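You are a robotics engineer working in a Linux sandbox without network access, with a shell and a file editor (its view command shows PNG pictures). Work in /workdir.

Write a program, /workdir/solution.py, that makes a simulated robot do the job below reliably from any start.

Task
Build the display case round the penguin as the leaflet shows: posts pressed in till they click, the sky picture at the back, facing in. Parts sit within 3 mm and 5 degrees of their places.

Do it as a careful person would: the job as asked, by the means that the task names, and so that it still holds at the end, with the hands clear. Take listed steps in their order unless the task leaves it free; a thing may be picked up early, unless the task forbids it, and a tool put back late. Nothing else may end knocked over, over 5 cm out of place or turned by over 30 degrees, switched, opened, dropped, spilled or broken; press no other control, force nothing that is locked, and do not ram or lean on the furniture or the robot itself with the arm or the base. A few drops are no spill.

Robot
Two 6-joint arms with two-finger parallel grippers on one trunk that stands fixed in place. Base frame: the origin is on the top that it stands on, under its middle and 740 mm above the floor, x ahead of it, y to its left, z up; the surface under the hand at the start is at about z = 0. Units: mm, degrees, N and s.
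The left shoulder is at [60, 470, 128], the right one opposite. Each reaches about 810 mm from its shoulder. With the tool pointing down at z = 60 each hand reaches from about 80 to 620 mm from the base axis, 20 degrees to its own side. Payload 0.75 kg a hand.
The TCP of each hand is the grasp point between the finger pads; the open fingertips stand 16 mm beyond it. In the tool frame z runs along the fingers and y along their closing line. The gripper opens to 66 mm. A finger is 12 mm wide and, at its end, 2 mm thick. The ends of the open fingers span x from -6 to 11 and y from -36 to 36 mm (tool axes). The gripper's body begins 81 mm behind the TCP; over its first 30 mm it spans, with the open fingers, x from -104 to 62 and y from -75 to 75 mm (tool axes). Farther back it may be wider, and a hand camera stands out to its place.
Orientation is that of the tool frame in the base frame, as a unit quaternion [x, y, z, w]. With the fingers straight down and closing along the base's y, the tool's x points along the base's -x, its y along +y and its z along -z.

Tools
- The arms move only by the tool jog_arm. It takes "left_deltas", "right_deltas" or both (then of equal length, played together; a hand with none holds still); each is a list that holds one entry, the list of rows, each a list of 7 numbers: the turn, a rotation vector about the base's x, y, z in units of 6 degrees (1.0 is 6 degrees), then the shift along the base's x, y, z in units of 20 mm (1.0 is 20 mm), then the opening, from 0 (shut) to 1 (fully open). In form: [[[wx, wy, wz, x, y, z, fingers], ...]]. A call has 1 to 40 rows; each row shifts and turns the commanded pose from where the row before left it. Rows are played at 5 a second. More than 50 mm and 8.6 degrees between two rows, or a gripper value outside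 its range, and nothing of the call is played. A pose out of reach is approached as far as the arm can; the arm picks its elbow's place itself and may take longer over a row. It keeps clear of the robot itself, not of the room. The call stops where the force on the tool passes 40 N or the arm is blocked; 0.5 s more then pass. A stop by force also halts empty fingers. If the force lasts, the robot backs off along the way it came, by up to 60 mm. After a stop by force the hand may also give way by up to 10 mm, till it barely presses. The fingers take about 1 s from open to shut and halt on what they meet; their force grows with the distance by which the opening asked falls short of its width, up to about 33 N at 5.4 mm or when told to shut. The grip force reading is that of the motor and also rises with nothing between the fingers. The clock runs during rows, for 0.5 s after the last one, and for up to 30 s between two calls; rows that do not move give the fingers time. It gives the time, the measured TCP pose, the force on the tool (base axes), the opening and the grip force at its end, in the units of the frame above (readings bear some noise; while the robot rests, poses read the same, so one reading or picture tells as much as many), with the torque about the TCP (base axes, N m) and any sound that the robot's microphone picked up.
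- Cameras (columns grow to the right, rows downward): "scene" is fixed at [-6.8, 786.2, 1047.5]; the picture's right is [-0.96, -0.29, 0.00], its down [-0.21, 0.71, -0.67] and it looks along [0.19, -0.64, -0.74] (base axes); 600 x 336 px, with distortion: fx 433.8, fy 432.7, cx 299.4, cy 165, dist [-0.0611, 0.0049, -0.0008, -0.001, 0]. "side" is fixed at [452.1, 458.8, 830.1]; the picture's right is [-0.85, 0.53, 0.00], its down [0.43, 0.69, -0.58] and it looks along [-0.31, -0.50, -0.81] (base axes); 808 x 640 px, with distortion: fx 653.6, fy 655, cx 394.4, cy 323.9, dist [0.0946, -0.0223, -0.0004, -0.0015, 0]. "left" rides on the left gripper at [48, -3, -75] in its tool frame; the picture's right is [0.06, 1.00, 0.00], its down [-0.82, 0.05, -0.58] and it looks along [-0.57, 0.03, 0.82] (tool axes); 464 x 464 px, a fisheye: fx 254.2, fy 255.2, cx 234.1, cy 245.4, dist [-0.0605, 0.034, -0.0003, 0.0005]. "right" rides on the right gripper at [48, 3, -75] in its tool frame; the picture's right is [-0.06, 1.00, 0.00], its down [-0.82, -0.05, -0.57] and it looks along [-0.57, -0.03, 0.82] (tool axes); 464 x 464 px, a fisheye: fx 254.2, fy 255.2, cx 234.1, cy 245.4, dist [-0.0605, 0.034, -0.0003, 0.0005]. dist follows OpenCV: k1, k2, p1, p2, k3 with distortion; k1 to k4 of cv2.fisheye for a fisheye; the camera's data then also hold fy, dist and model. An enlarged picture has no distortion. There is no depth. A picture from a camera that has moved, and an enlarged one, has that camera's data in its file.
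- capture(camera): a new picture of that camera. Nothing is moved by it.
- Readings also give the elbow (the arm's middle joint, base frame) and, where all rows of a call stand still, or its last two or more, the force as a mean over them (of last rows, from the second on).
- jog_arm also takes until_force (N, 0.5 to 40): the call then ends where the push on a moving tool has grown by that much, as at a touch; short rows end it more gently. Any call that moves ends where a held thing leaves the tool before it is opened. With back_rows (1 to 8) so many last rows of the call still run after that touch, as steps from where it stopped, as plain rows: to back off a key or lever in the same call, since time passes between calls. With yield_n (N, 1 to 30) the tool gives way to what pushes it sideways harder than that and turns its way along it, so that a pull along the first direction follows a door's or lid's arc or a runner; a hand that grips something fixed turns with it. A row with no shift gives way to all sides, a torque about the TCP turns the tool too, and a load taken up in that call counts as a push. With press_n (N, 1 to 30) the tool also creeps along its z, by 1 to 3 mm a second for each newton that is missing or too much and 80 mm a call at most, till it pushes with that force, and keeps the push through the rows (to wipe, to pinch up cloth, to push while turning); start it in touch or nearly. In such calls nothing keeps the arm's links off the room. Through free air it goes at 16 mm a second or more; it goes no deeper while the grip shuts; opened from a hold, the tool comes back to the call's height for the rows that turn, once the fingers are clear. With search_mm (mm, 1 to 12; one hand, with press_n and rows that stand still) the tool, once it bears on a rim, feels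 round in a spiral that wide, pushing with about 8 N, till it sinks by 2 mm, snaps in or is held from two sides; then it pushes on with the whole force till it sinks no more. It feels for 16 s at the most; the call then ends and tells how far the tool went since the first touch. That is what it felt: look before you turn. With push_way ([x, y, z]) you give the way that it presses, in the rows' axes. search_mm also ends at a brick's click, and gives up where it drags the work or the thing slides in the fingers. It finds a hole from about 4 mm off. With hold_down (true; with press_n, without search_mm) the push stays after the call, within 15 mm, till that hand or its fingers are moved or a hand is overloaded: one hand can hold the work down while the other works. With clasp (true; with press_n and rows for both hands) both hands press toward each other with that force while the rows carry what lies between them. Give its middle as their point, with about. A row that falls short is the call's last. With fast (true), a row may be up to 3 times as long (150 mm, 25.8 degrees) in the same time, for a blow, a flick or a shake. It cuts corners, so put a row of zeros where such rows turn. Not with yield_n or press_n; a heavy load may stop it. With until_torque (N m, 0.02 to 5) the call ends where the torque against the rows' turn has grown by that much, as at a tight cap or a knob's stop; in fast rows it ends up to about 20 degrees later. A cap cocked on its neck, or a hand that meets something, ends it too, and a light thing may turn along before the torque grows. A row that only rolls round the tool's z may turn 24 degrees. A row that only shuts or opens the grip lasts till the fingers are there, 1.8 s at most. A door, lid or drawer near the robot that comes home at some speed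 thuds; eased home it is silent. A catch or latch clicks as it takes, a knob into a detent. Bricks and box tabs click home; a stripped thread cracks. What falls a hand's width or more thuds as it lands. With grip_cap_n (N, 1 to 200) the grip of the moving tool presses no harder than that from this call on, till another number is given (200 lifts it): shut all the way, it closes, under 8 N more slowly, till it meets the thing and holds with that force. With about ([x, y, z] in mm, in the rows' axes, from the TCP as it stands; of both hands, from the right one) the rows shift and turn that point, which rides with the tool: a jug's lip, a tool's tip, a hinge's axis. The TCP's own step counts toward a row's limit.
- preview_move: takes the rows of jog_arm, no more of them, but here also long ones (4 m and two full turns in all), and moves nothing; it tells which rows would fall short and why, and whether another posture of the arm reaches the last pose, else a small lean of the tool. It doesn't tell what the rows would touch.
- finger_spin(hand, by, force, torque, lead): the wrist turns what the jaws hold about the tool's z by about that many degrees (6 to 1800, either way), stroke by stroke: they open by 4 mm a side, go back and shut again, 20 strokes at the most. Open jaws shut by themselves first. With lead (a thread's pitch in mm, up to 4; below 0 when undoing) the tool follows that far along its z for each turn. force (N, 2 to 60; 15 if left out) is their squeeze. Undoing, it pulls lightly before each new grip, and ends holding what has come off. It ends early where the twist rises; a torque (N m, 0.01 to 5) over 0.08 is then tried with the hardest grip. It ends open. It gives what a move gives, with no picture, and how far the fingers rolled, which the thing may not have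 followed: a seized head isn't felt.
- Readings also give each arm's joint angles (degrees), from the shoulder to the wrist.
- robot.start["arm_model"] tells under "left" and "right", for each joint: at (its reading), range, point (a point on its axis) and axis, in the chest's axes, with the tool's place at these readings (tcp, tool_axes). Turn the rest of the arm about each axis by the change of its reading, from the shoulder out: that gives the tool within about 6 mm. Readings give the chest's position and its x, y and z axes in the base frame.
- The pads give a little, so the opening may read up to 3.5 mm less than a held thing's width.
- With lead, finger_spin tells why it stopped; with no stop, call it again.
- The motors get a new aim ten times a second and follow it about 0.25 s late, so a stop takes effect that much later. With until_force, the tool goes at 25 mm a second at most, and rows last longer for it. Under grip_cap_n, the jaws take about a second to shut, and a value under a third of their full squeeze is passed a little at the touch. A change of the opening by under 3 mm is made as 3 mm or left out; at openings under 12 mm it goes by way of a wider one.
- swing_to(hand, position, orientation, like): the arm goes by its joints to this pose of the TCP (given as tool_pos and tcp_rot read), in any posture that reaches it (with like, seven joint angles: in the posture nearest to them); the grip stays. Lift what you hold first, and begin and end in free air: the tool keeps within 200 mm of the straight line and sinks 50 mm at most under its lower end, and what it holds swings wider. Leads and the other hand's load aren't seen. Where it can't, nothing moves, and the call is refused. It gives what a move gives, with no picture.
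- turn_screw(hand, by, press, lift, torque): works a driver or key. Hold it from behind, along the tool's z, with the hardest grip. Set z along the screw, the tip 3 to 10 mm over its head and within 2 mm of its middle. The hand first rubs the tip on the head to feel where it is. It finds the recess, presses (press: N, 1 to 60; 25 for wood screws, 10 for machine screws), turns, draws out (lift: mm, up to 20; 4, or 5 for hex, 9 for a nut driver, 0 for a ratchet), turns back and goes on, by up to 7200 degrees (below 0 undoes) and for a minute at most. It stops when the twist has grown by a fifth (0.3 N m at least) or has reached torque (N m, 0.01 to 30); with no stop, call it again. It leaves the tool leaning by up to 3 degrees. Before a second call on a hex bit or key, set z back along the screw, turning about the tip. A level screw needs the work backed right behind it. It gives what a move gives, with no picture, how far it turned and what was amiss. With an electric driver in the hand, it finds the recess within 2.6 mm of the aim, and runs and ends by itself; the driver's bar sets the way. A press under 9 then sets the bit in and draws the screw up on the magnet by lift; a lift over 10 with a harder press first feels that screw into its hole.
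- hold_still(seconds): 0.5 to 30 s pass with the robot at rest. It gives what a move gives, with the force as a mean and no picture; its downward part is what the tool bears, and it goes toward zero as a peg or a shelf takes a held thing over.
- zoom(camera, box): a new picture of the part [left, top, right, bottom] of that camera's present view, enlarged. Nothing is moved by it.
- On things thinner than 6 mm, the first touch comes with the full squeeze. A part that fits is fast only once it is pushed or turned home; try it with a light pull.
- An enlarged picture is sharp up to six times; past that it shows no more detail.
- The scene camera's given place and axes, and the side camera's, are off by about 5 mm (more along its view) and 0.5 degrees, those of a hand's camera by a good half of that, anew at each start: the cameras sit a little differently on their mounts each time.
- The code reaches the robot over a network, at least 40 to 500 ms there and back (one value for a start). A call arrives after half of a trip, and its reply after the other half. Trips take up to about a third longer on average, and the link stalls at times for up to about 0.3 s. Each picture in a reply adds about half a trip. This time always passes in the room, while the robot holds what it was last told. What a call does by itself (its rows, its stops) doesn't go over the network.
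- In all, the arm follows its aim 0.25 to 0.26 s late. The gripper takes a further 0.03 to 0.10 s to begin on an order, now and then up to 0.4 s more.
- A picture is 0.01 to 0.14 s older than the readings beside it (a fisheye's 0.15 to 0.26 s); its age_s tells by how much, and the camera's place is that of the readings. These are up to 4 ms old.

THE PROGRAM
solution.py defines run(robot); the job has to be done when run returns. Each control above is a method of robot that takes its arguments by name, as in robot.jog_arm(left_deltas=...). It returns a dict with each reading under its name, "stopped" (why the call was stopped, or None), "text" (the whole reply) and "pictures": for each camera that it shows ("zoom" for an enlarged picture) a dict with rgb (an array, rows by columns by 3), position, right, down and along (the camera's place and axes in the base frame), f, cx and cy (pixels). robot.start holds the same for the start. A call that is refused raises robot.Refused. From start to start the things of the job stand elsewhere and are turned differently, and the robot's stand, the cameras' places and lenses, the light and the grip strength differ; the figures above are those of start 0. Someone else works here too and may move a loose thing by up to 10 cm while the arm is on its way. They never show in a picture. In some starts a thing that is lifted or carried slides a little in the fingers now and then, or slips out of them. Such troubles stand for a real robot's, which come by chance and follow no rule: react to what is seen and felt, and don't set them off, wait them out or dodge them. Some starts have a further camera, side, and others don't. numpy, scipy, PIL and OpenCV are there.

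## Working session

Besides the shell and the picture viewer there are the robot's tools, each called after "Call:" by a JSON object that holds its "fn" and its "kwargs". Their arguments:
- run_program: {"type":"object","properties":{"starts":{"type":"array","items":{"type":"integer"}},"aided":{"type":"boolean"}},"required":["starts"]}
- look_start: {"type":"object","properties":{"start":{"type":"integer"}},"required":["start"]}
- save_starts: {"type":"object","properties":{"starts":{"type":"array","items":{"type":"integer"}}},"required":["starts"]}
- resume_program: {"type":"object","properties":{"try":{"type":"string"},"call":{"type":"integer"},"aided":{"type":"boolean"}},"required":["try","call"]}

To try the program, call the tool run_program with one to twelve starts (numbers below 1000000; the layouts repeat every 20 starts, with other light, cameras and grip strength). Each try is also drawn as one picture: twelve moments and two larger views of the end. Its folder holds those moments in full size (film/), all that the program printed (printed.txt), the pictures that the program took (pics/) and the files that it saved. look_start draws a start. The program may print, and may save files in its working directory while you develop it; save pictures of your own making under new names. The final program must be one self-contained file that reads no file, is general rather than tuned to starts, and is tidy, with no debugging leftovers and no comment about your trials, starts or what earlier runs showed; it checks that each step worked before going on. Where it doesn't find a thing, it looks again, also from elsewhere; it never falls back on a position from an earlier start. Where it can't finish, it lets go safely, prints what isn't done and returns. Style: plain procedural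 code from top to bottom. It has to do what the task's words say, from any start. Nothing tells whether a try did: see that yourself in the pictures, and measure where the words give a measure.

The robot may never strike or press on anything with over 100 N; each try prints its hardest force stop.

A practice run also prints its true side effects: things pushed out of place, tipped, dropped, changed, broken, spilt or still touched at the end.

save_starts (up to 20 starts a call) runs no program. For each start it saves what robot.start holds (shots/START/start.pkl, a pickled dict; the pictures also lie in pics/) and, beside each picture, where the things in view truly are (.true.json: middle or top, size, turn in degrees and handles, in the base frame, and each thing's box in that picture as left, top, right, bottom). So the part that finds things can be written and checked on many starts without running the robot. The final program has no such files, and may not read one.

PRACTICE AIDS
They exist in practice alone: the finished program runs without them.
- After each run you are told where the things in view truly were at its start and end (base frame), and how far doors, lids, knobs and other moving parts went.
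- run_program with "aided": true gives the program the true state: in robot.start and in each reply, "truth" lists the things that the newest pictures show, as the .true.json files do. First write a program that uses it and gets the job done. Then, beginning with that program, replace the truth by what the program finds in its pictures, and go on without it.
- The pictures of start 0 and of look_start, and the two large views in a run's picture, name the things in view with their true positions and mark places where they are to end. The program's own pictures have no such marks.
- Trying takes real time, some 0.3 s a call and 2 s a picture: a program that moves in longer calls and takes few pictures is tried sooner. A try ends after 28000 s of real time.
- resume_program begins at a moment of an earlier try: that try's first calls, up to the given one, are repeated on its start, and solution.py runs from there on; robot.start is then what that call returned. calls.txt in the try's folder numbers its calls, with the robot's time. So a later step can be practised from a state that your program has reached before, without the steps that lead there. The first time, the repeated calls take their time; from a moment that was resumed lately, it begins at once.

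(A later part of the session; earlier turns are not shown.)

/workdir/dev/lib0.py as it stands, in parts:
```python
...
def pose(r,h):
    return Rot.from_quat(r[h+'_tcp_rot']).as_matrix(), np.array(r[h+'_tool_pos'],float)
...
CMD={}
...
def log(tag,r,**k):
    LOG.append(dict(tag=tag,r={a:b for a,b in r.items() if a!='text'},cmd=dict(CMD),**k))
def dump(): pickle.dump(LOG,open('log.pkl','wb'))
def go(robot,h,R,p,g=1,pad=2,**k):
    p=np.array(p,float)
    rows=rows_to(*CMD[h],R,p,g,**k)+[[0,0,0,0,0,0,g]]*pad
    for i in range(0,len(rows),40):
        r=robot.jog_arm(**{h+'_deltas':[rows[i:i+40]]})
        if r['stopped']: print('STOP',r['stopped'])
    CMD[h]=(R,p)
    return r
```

```bash
cd /workdir; cat > dev/mont.py <<'E'
import sys,pickle,cv2,numpy as np
L=pickle.load(open(sys.argv[1]+'/log.pkl','rb'))
sel=sys.argv[2] if len(sys.argv)>2 else 'all'
ims=[]
for i,e in enumerate(L):
    for k,p in e['r'].get('pictures',{}).items():
        if sel=='zoom' and k!='zoom' or sel=='full' and k=='zoom': continue
        im=cv2.resize(p['rgb'][:,:,::-1],(464,464)).copy(); cv2.putText(im,f"{i} {e['tag']}",(5,25),0,0.8,(0,0,255),2); ims.append(im)
if len(sys.argv)>3: ims=ims[int(sys.argv[3]):int(sys.argv[4])]
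while len(ims)%4: ims.append(ims[0]*0)
cv2.imwrite('/workdir/dev/t.png',np.vstack([np.hstack(ims[i:i+4]) for i in range(0,len(ims),4)]))
E
python3 dev/mont.py runs/005_start4 zoom; cat runs/005_start4/printed.txt
```

```text
Traceback (most recent call last):
  File "solution.py", line 44, in run
    go(robot,'left',toolR(-45,0),P+[0,150,260]); shot('left','a')
                                                 ~~~~^^^^^^^^^^^^
  File "solution.py", line 36, in shot
    R,p=pose(r,h); print(tag,p-CMD[h][1],np.degrees(Rot.from_matrix(R@CMD[h][0].T).as_rotvec()),r[h+'_joint angles'],r['clock'],round(time.time()-t0,1))
        ~~~~^^^^^
  File "solution.py", line 5, in pose
    return Rot.from_quat(r[h+'_tcp_rot']).as_matrix(), np.array(r[h+'_tool_pos'],float)
                         ~^^^^^^^^^^^^^^
KeyError: 'left_tcp_rot'Traceback (most recent call last):
  File "/workdir/dev/mont.py", line 2, in <module>
    L=pickle.load(open(sys.argv[1]+'/log.pkl','rb'))
                  ~~~~^^^^^^^^^^^^^^^^^^^^^^^^^^^^^
FileNotFoundError: [Errno 2] No such file or directory: 'runs/005_start4/log.pkl'
```

View /workdir/dev/t.png

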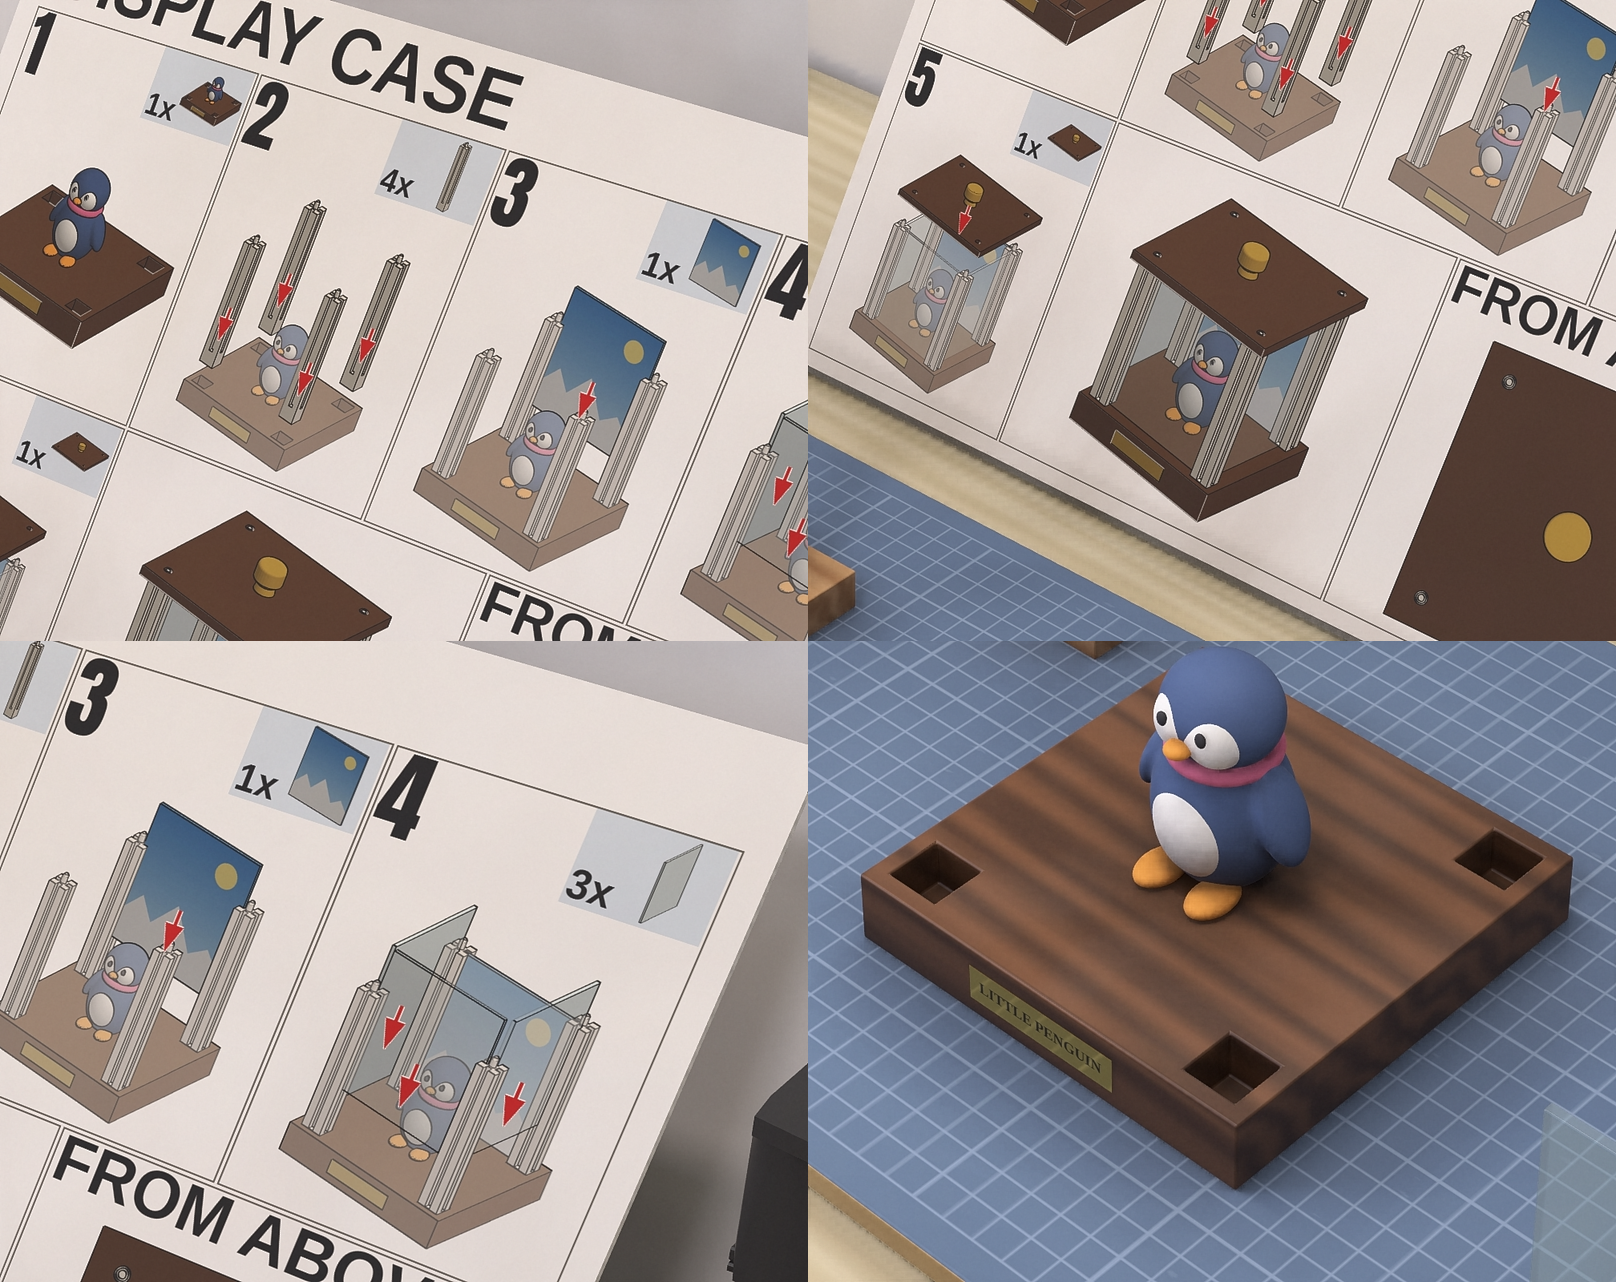

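```bash
cd /workdir; python3 - <<'E'
for f in ('solution.py','dev/lib0.py'):
    s=open(f).read()
    s=s.replace("    CMD[h]=(R,p)\n    return r","    CMD[h]=(R,p); LAST.update({a:b for a,b in r.items() if a!='pictures'})\n    return r").replace("CMD={}","CMD={}\nLAST={}").replace("cmd=dict(CMD),","cmd=dict(CMD),last=dict(LAST),")
    s=s.replace("R,p=pose(r,h); print(tag,p-CMD[h][1],np.degrees(Rot.from_matrix(R@CMD[h][0].T).as_rotvec()),r[h+'_joint angles'],r['clock']","R,p=pose(LAST,h); print(tag,p-CMD[h][1],np.degrees(Rot.from_matrix(R@CMD[h][0].T).as_rotvec()),LAST[h+'_joint angles'],LAST['clock']")
    open(f,'w').write(s)
E
```

```text
(no output)
```

Call:
{"fn": "run_program", "kwargs": {"starts": [4], "aided": true}}

```text
start 4: the program ran to its end; ended at 72 s after 58 calls; force stops 0; side effects: none; picture: runs/006_start4/film.png
truly, at the start (base frame, mm): sky pane middle [370.0, -215.0, 68.0], turned -90.0 degrees; clear pane middle [310.0, -215.0, 68.0], turned -90.0 degrees; clear pane middle [250.0, -215.0, 68.0], turned -90.0 degrees; clear pane middle [190.0, -215.0, 68.0], turned -90.0 degrees; case lid middle [247.0, 302.0, 22.0], turned 169.0 degrees; grooved corner post middle [355.0, 290.0, 75.0], turned -90.0 degrees; grooved corner post middle [355.0, 235.0, 75.0], turned -90.0 degrees; grooved corner post middle [355.0, 180.0, 75.0], turned -90.0 degrees; grooved corner post middle [355.0, 125.0, 75.0], turned -90.0 degrees; penguin plinth middle [275.0, 0.0, 54.0], turned -90.0 degrees; blue work board middle [295.0, 0.0, 16.0], turned -90.0 degrees; display case leaflet middle [582.0, 33.0, 133.0], turned -90.0 degrees; clay doughnut middle [240.0, 580.0, 9.0], turned 90.0 degrees
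truly, at the end (base frame, mm): sky pane middle [370.0, -215.0, 68.0], turned -90.0 degrees; clear pane middle [310.0, -215.0, 68.0], turned -90.0 degrees; clear pane middle [250.0, -215.0, 68.0], turned -90.0 degrees; clear pane middle [190.0, -215.0, 68.0], turned -90.0 degrees; case lid middle [247.0, 302.0, 22.0], turned 169.0 degrees; grooved corner post middle [355.0, 290.0, 75.0], turned -90.0 degrees; grooved corner post middle [355.0, 235.0, 75.0], turned -90.0 degrees; grooved corner post middle [355.0, 180.0, 75.0], turned -90.0 degrees; grooved corner post middle [355.0, 125.0, 75.0], turned -90.0 degrees; penguin plinth middle [275.0, 0.0, 54.0], turned -90.0 degrees; blue work board middle [295.0, 0.0, 16.0], turned -90.0 degrees; display case leaflet middle [582.0, 33.0, 133.0], turned -90.0 degrees; clay doughnut middle [240.0, 580.0, 9.0], turned 90.0 degrees
a [ 0.9  1.2 -0.3] [-0.19  0.45  0.23] [55.6, 5.5, 0.0, 77.1, 0.4, 97.6, 10.9] 6.1 5.1
b [-2.2  0.6 -1.6] [ 0.16  1.3  -0.  ] [51.3, 23.8, 0.0, 62.4, 0.8, 94.8, -38.8] 9.0 7.5
c [ 0.5 -1.3 -2.8] [ 0.32  1.78 -0.  ] [35.1, 2.1, 0.0, 93.5, 0.8, 86.1, -55.0] 12.3 11.4
d [ 1.8 -0.1  0. ] [-0.2   1.33 -0.14] [7.8, -7.9, 0.0, 115.5, 42.2, 72.8, -95.1] 15.4 14.8
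e [-0.3  1.1  4.7] [-0.46  0.55 -0.63] [60.0, 1.3, 0.0, 116.5, 39.1, 32.3, -58.5] 22.3 20.8
f [ 0.   4.7 -2.8] [ 0.23  0.89 -0.15] [66.9, 16.7, 0.0, 94.3, 27.4, 34.9, -40.9] 24.8 23.4
g [0.5 1.6 2.8] [-0.28  0.63 -0.4 ] [55.4, 26.2, 0.0, 79.4, 32.5, 44.7, -52.1] 30.6 28.1
h [0.5 1.  3.5] [-0.49  0.65  0.32] [69.7, 26.0, 0.0, 77.1, 0.7, 76.7, -20.2] 37.0 32.9
i [ 0.6 -2.8  2.4] [-0.44  0.43 -0.03] [44.2, -15.7, 0.0, 111.6, 0.6, 84.1, -1.1] 42.6 37.2
j [-0.9  0.4  6.1] [-0.77 -0.05  0.08] [44.0, -12.4, 0.0, 125.5, 0.5, 66.4, -1.2] 44.8 39.0
k [-0.2 -3.6  1.9] [-0.16  1.62 -0.65] [55.2, 5.4, 0.0, 78.8, 1.2, 96.9, -33.9] 50.3 43.0
l [-1.  -2.   5.6] [0.15 1.36 0.26] [23.8, -1.2, 0.0, 106.7, 36.1, 64.9, -79.1] 52.8 45.1
m [-0.1 -2.4  3.2] [-0.1   1.77  0.3 ] [35.3, -20.4, 0.0, 126.5, 34.5, 58.5, -69.0] 55.5 47.4
n [-1.  -3.1  3.1] [ 0.11 -0.23 -0.11] [55.4, -9.7, 0.0, 107.5, -0.1, 82.0, 55.5] 60.3 50.9
o [ 0.6 -0.4  0.3] [0.02 0.49 0.08] [78.2, -14.5, 0.0, 117.7, -23.7, 49.2, 44.3] 63.9 53.7
p [ 0.3 -2.4 -0.8] [-0.36  1.62  0.51] [52.4, 17.6, 0.0, 71.6, 24.0, 65.1, -42.8] 67.0 56.3
q [-1.5 -3.   0. ] [-0.14 -0.02  0.44] [76.5, 13.1, 0.0, 78.1, -34.3, 81.2, 79.1] 71.3 59.2
```

```bash
cd /workdir; rm dev/t.png; python3 dev/mont.py runs/006_start4 zoom; cat runs/006_start4/printed.txt
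```

```text
a [ 0.9  1.2 -0.3] [-0.19  0.45  0.23] [55.6, 5.5, 0.0, 77.1, 0.4, 97.6, 10.9] 6.1 5.1
b [-2.2  0.6 -1.6] [ 0.16  1.3  -0.  ] [51.3, 23.8, 0.0, 62.4, 0.8, 94.8, -38.8] 9.0 7.5
c [ 0.5 -1.3 -2.8] [ 0.32  1.78 -0.  ] [35.1, 2.1, 0.0, 93.5, 0.8, 86.1, -55.0] 12.3 11.4
d [ 1.8 -0.1  0. ] [-0.2   1.33 -0.14] [7.8, -7.9, 0.0, 115.5, 42.2, 72.8, -95.1] 15.4 14.8
e [-0.3  1.1  4.7] [-0.46  0.55 -0.63] [60.0, 1.3, 0.0, 116.5, 39.1, 32.3, -58.5] 22.3 20.8
f [ 0.   4.7 -2.8] [ 0.23  0.89 -0.15] [66.9, 16.7, 0.0, 94.3, 27.4, 34.9, -40.9] 24.8 23.4
g [0.5 1.6 2.8] [-0.28  0.63 -0.4 ] [55.4, 26.2, 0.0, 79.4, 32.5, 44.7, -52.1] 30.6 28.1
h [0.5 1.  3.5] [-0.49  0.65  0.32] [69.7, 26.0, 0.0, 77.1, 0.7, 76.7, -20.2] 37.0 32.9
i [ 0.6 -2.8  2.4] [-0.44  0.43 -0.03] [44.2, -15.7, 0.0, 111.6, 0.6, 84.1, -1.1] 42.6 37.2
j [-0.9  0.4  6.1] [-0.77 -0.05  0.08] [44.0, -12.4, 0.0, 125.5, 0.5, 66.4, -1.2] 44.8 39.0
k [-0.2 -3.6  1.9] [-0.16  1.62 -0.65] [55.2, 5.4, 0.0, 78.8, 1.2, 96.9, -33.9] 50.3 43.0
l [-1.  -2.   5.6] [0.15 1.36 0.26] [23.8, -1.2, 0.0, 106.7, 36.1, 64.9, -79.1] 52.8 45.1
m [-0.1 -2.4  3.2] [-0.1   1.77  0.3 ] [35.3, -20.4, 0.0, 126.5, 34.5, 58.5, -69.0] 55.5 47.4
n [-1.  -3.1  3.1] [ 0.11 -0.23 -0.11] [55.4, -9.7, 0.0, 107.5, -0.1, 82.0, 55.5] 60.3 50.9
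o [ 0.6 -0.4  0.3] [0.02 0.49 0.08] [78.2, -14.5, 0.0, 117.7, -23.7, 49.2, 44.3] 63.9 53.7
p [ 0.3 -2.4 -0.8] [-0.36  1.62  0.51] [52.4, 17.6, 0.0, 71.6, 24.0, 65.1, -42.8] 67.0 56.3
q [-1.5 -3.   0. ] [-0.14 -0.02  0.44] [76.5, 13.1, 0.0, 78.1, -34.3, 81.2, 79.1] 71.3 59.2
```

View /workdir/dev/t.png

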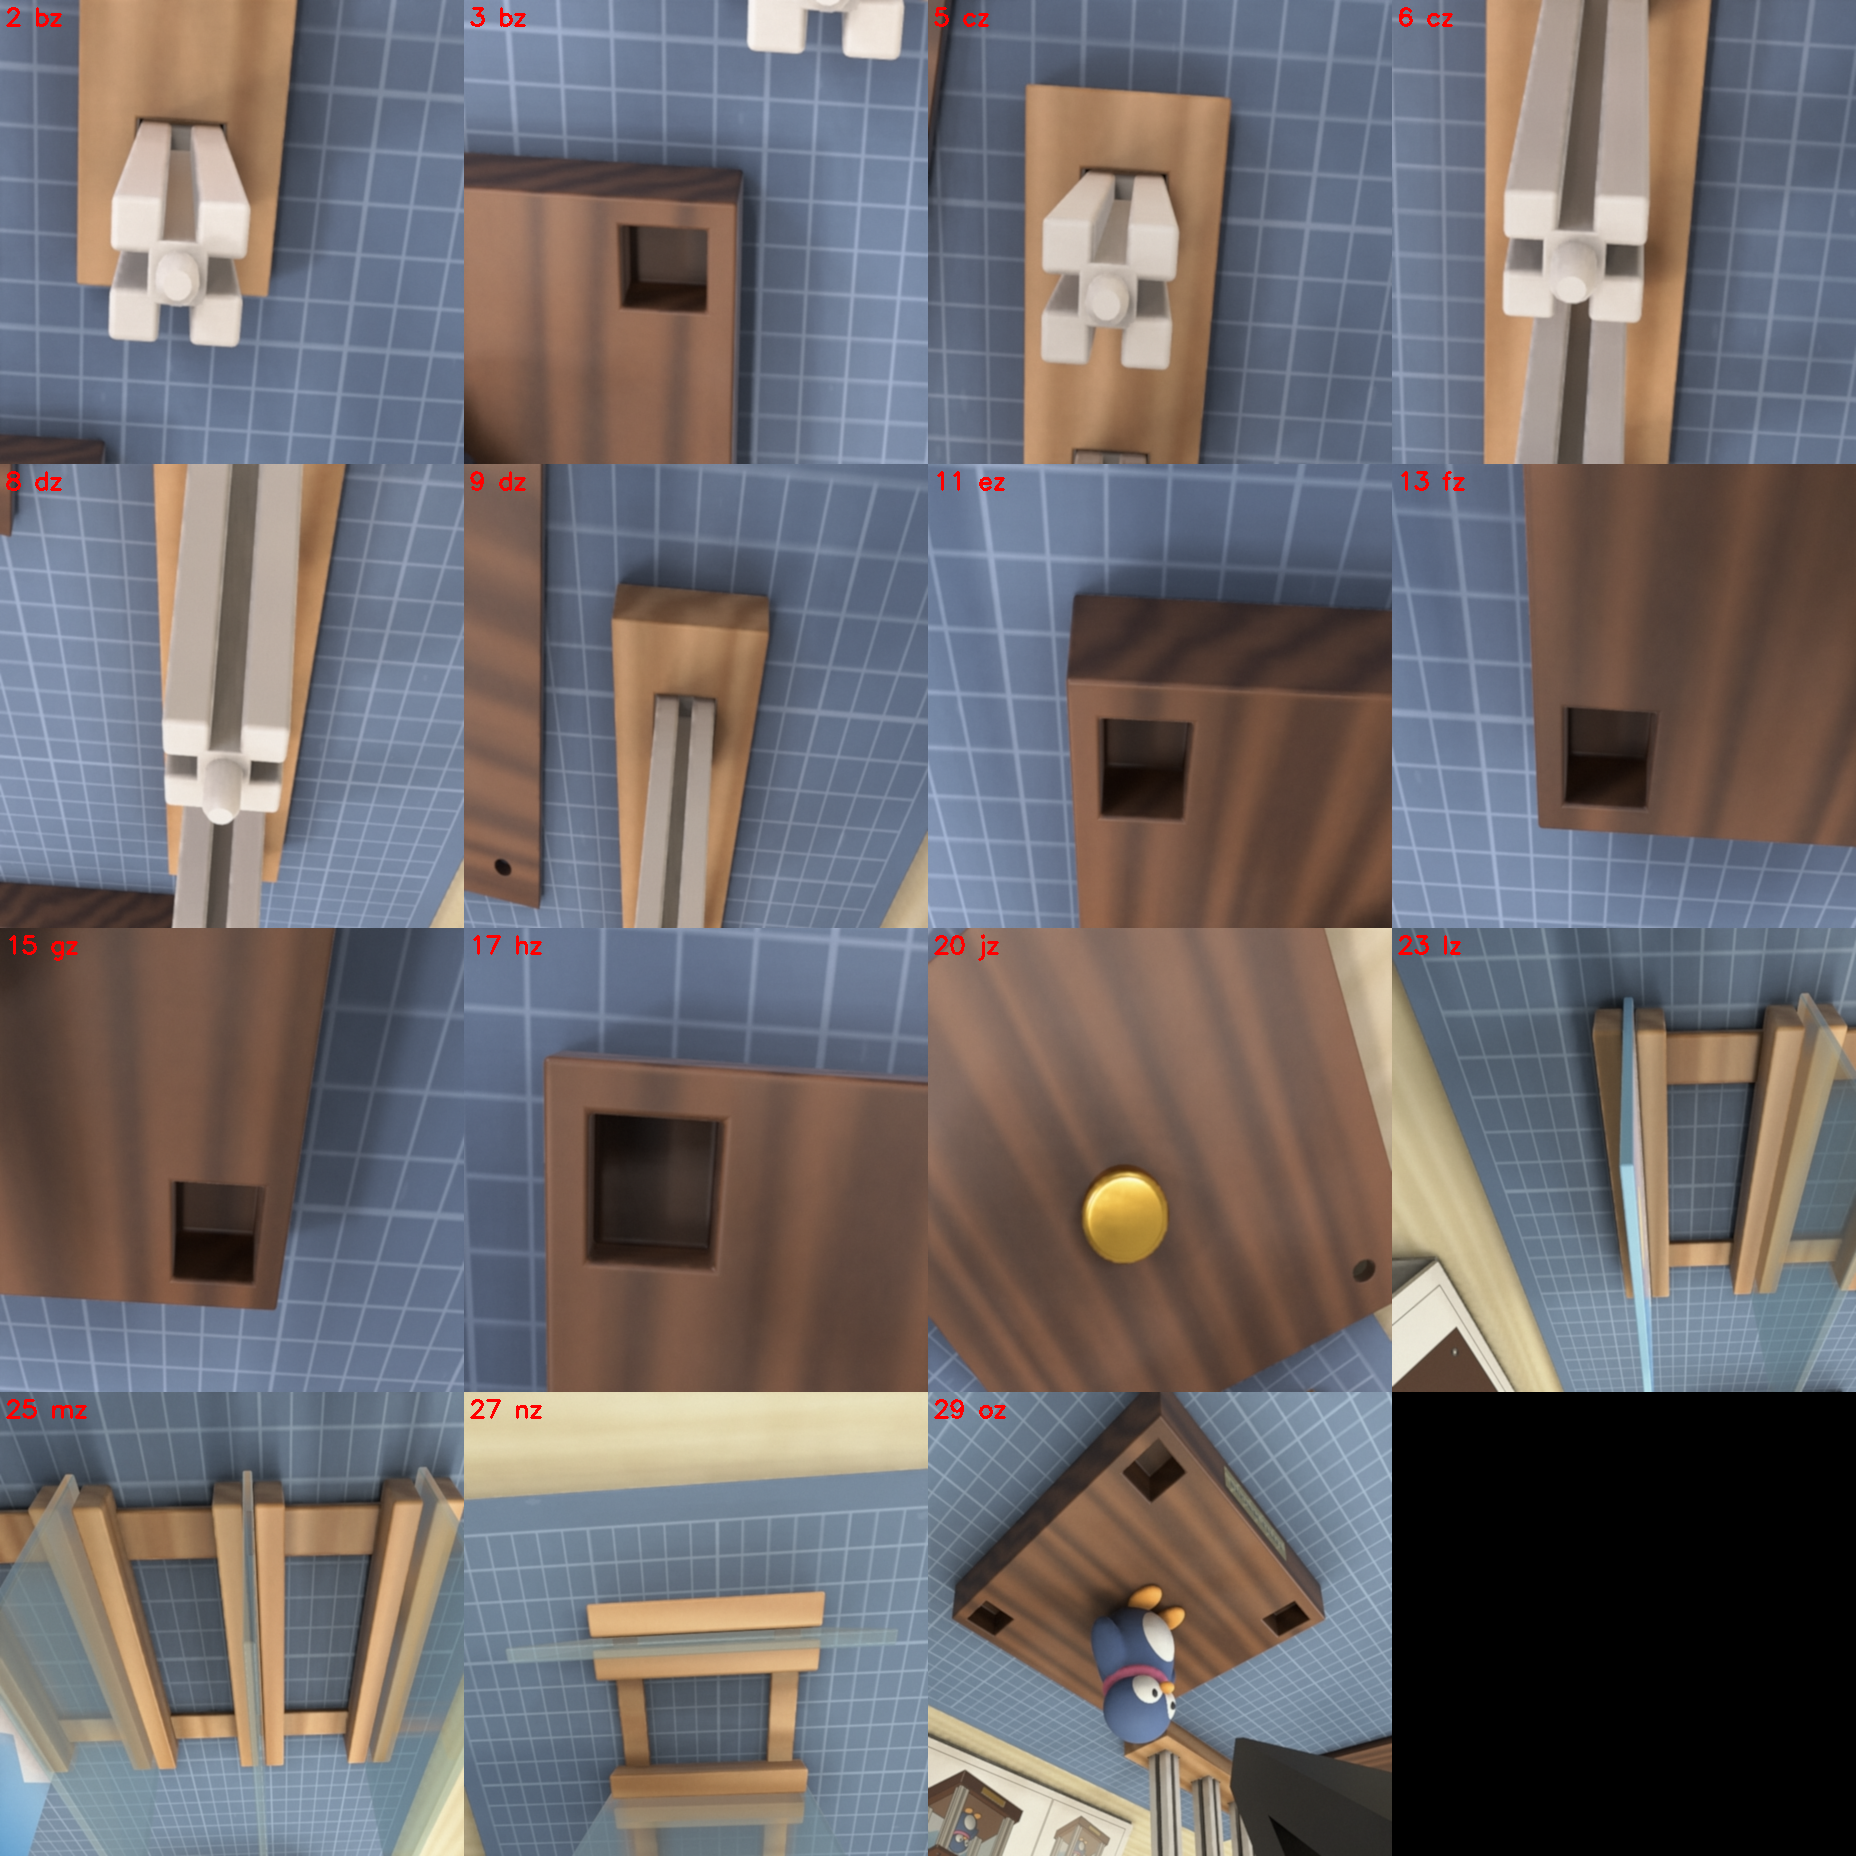

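```bash
cd /workdir; python3 dev/mont.py runs/006_start4 full 1 17
```

```text
(no output)
```

View /workdir/dev/t.png

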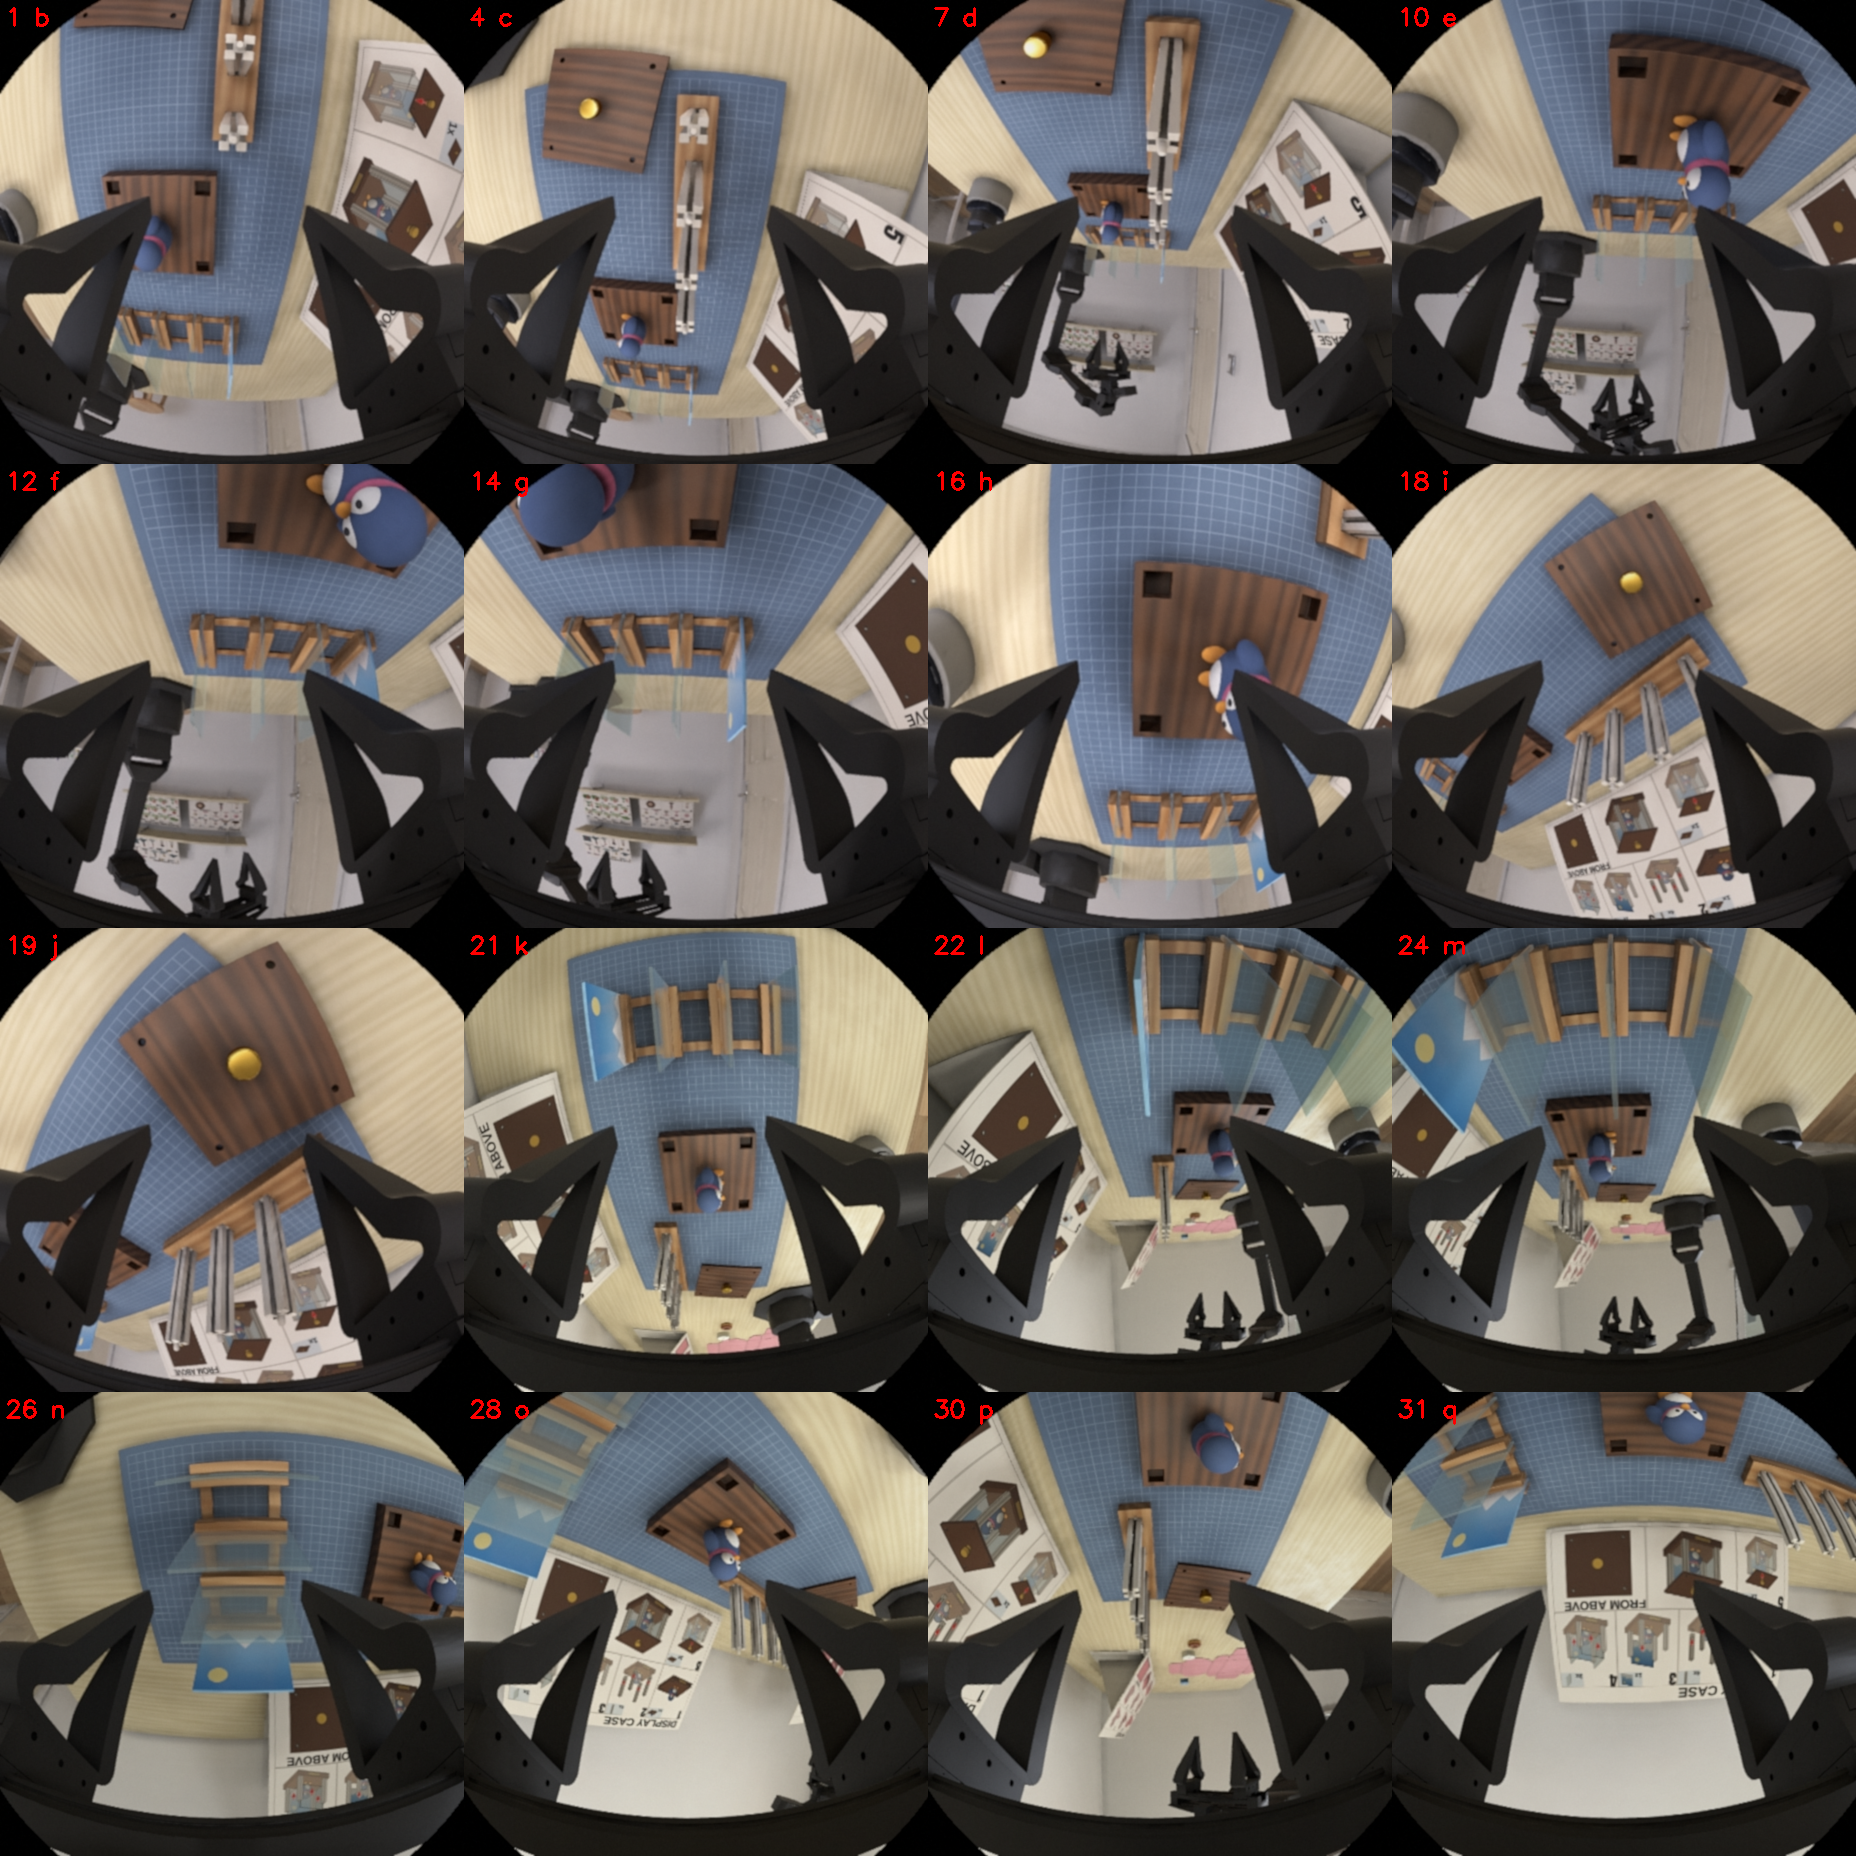

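```bash
cd /workdir; cat > dev/v0.py <<'E'
import numpy as np, cv2, pickle
from scipy.spatial.transform import Rotation as Rot
np.set_printoptions(precision=2,suppress=True,linewidth=170)
def camT(p):
    T=np.eye(4); T[:3,:3]=Rot.from_matrix(np.c_[p['right'],p['down'],p['along']]).as_matrix(); T[:3,3]=p['position']; return T
def inv(T):
    I=np.eye(4); I[:3,:3]=T[:3,:3].T; I[:3,3]=-T[:3,:3].T@T[:3,3]; return I
def tf(T,X): return X@T[:3,:3].T+T[:3,3]
def proj(p,X):
    if p.get('model')=='fisheye':
        r=np.hypot(X[...,0],X[...,1])+1e-9; th=np.arctan2(r,X[...,2]); k=p['dist']; t2=th*th
        s=th*(1+t2*(k[0]+t2*(k[1]+t2*(k[2]+t2*k[3]))))/r
    else: s=1/np.maximum(X[...,2],1e-3)
    return np.stack([X[...,0]*s*p['f']+p['cx'],X[...,1]*s*p.get('fy',p['f'])+p['cy']],-1)
def unproj(p,uv):
    m=np.stack([(uv[...,0]-p['cx'])/p['f'],(uv[...,1]-p['cy'])/p.get('fy',p['f'])],-1)
    if p.get('model')=='fisheye':
        r=np.linalg.norm(m,axis=-1)+1e-9; th=r.copy(); k=p['dist']
        for _ in range(8):
            t2=th*th; th=r/(1+t2*(k[0]+t2*(k[1]+t2*(k[2]+t2*k[3]))))
        return np.concatenate([m*(np.sin(th)/r)[...,None],np.cos(th)[...,None]],-1)
    d=np.concatenate([m,np.ones(m.shape[:-1]+(1,))],-1); return d/np.linalg.norm(d,axis=-1,keepdims=True)
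def rectify(p,T,z,x0,x1,y0,y1,s=1.,img=None):
    x,y=np.meshgrid(np.arange(x0,x1,s),np.arange(y0,y1,s),indexing='ij')
    uv=proj(p,tf(inv(T),np.stack([x,y,np.full_like(x,z,dtype=float)],-1))).astype(np.float32)
    return cv2.remap(p['rgb'] if img is None else img,uv[...,0],uv[...,1],cv2.INTER_CUBIC)
def manhattan(p,T):
    g=np.log(p['rgb'].astype(np.float32).mean(2)+10)
    gx=cv2.Scharr(g,-1,1,0)/32; gy=cv2.Scharr(g,-1,0,1)/32
    a,b,c=[cv2.GaussianBlur(m,(0,0),1.2) for m in (gx*gx,gy*gy,gx*gy)]
    coh=np.hypot(a-b,2*c); ang=.5*np.arctan2(2*c,a-b)
    rgb=p['rgb'].astype(float); blue=(rgb[...,2]>rgb[...,0]*1.15)&(rgb.sum(2)>150)
    ok=(coh>.8*(a+b))&(coh>1e-4)&(cv2.dilate(blue.astype(np.uint8),np.ones((5,5)))>0)
    v,u=np.nonzero(ok); uv=np.c_[u,v].astype(float); t=np.c_[-np.sin(ang[ok]),np.cos(ang[ok])]
    n=np.cross(unproj(p,uv),unproj(p,uv+t*.5)); n/=np.linalg.norm(n,axis=1)[:,None]
    R=T[:3,:3].copy()
    for s in (.15,.1,.07,.05,.04,.03,.03,.03,.03,.03):
        m=n@R.T; k=np.abs(m[:,:2]).argmin(1); r=m[np.arange(len(m)),k]; J=np.cross(m,np.eye(3)[k])
        w=1/(1+(r/s)**2)**2
        R=Rot.from_rotvec(-np.linalg.solve(J.T@(J*w[:,None]),J.T@(w*r))).as_matrix()@R
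    T=T.copy(); T[:3,:3]=R; return T
E
cat > dev/t1.py <<'E'
from v0 import *
L=pickle.load(open('/workdir/runs/006_start4/log.pkl','rb'))
ims=[]
for i,e in enumerate(L):
    for k,p in e['r']['pictures'].items():
        if k=='zoom': continue
        T0=camT(p); T0[:3,3]-=[275,0,0]; T=manhattan(p,T0)
        print(i,e['tag'],np.degrees(Rot.from_matrix(T[:3,:3]@T0[:3,:3].T).as_rotvec()))
        if e['tag'] in 'ahkn':
            im=rectify(p,T,9,-160,200,-370,370,.75)[:,:,::-1].copy()
            for x in (-130,170): cv2.line(im,(0,int((x+160)/.75)),(2000,int((x+160)/.75)),(0,0,255))
            for y in (-340,0,340): cv2.line(im,(int((y+370)/.75),0),(int((y+370)/.75),2000),(0,0,255))
            ims.append(im)
cv2.imwrite('t.png',np.vstack([np.hstack(ims[:2]),np.hstack(ims[2:])]))
E
cd dev; python3 t1.py
```

```text
0 a [-0.25 -6.48  0.62]
1 b [ 0.81 -1.91 -0.13]
4 c [ 1.03 -1.5  -0.06]
7 d [ 0.99 -1.47 -0.21]
10 e [-0.18 -0.32 -0.69]
12 f [ 0.02 -0.52 -0.46]
14 g [ 0.5  -1.02 -0.49]
16 h [-0.04 -1.14 -0.28]
18 i [ 0.43 -0.52  0.03]
19 j [ 0.01 -0.13 -0.37]
21 k [-2.26 -4.97  0.44]
22 l [-2.22 -1.13  2.81]
24 m [-2.85 -1.87  2.54]
26 n [-2.4  -4.31  1.14]
28 o [-1.26 -7.58  1.21]
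30 p [-2.43 -8.9   1.18]
31 q [-1.26 -4.34  1.02]
```

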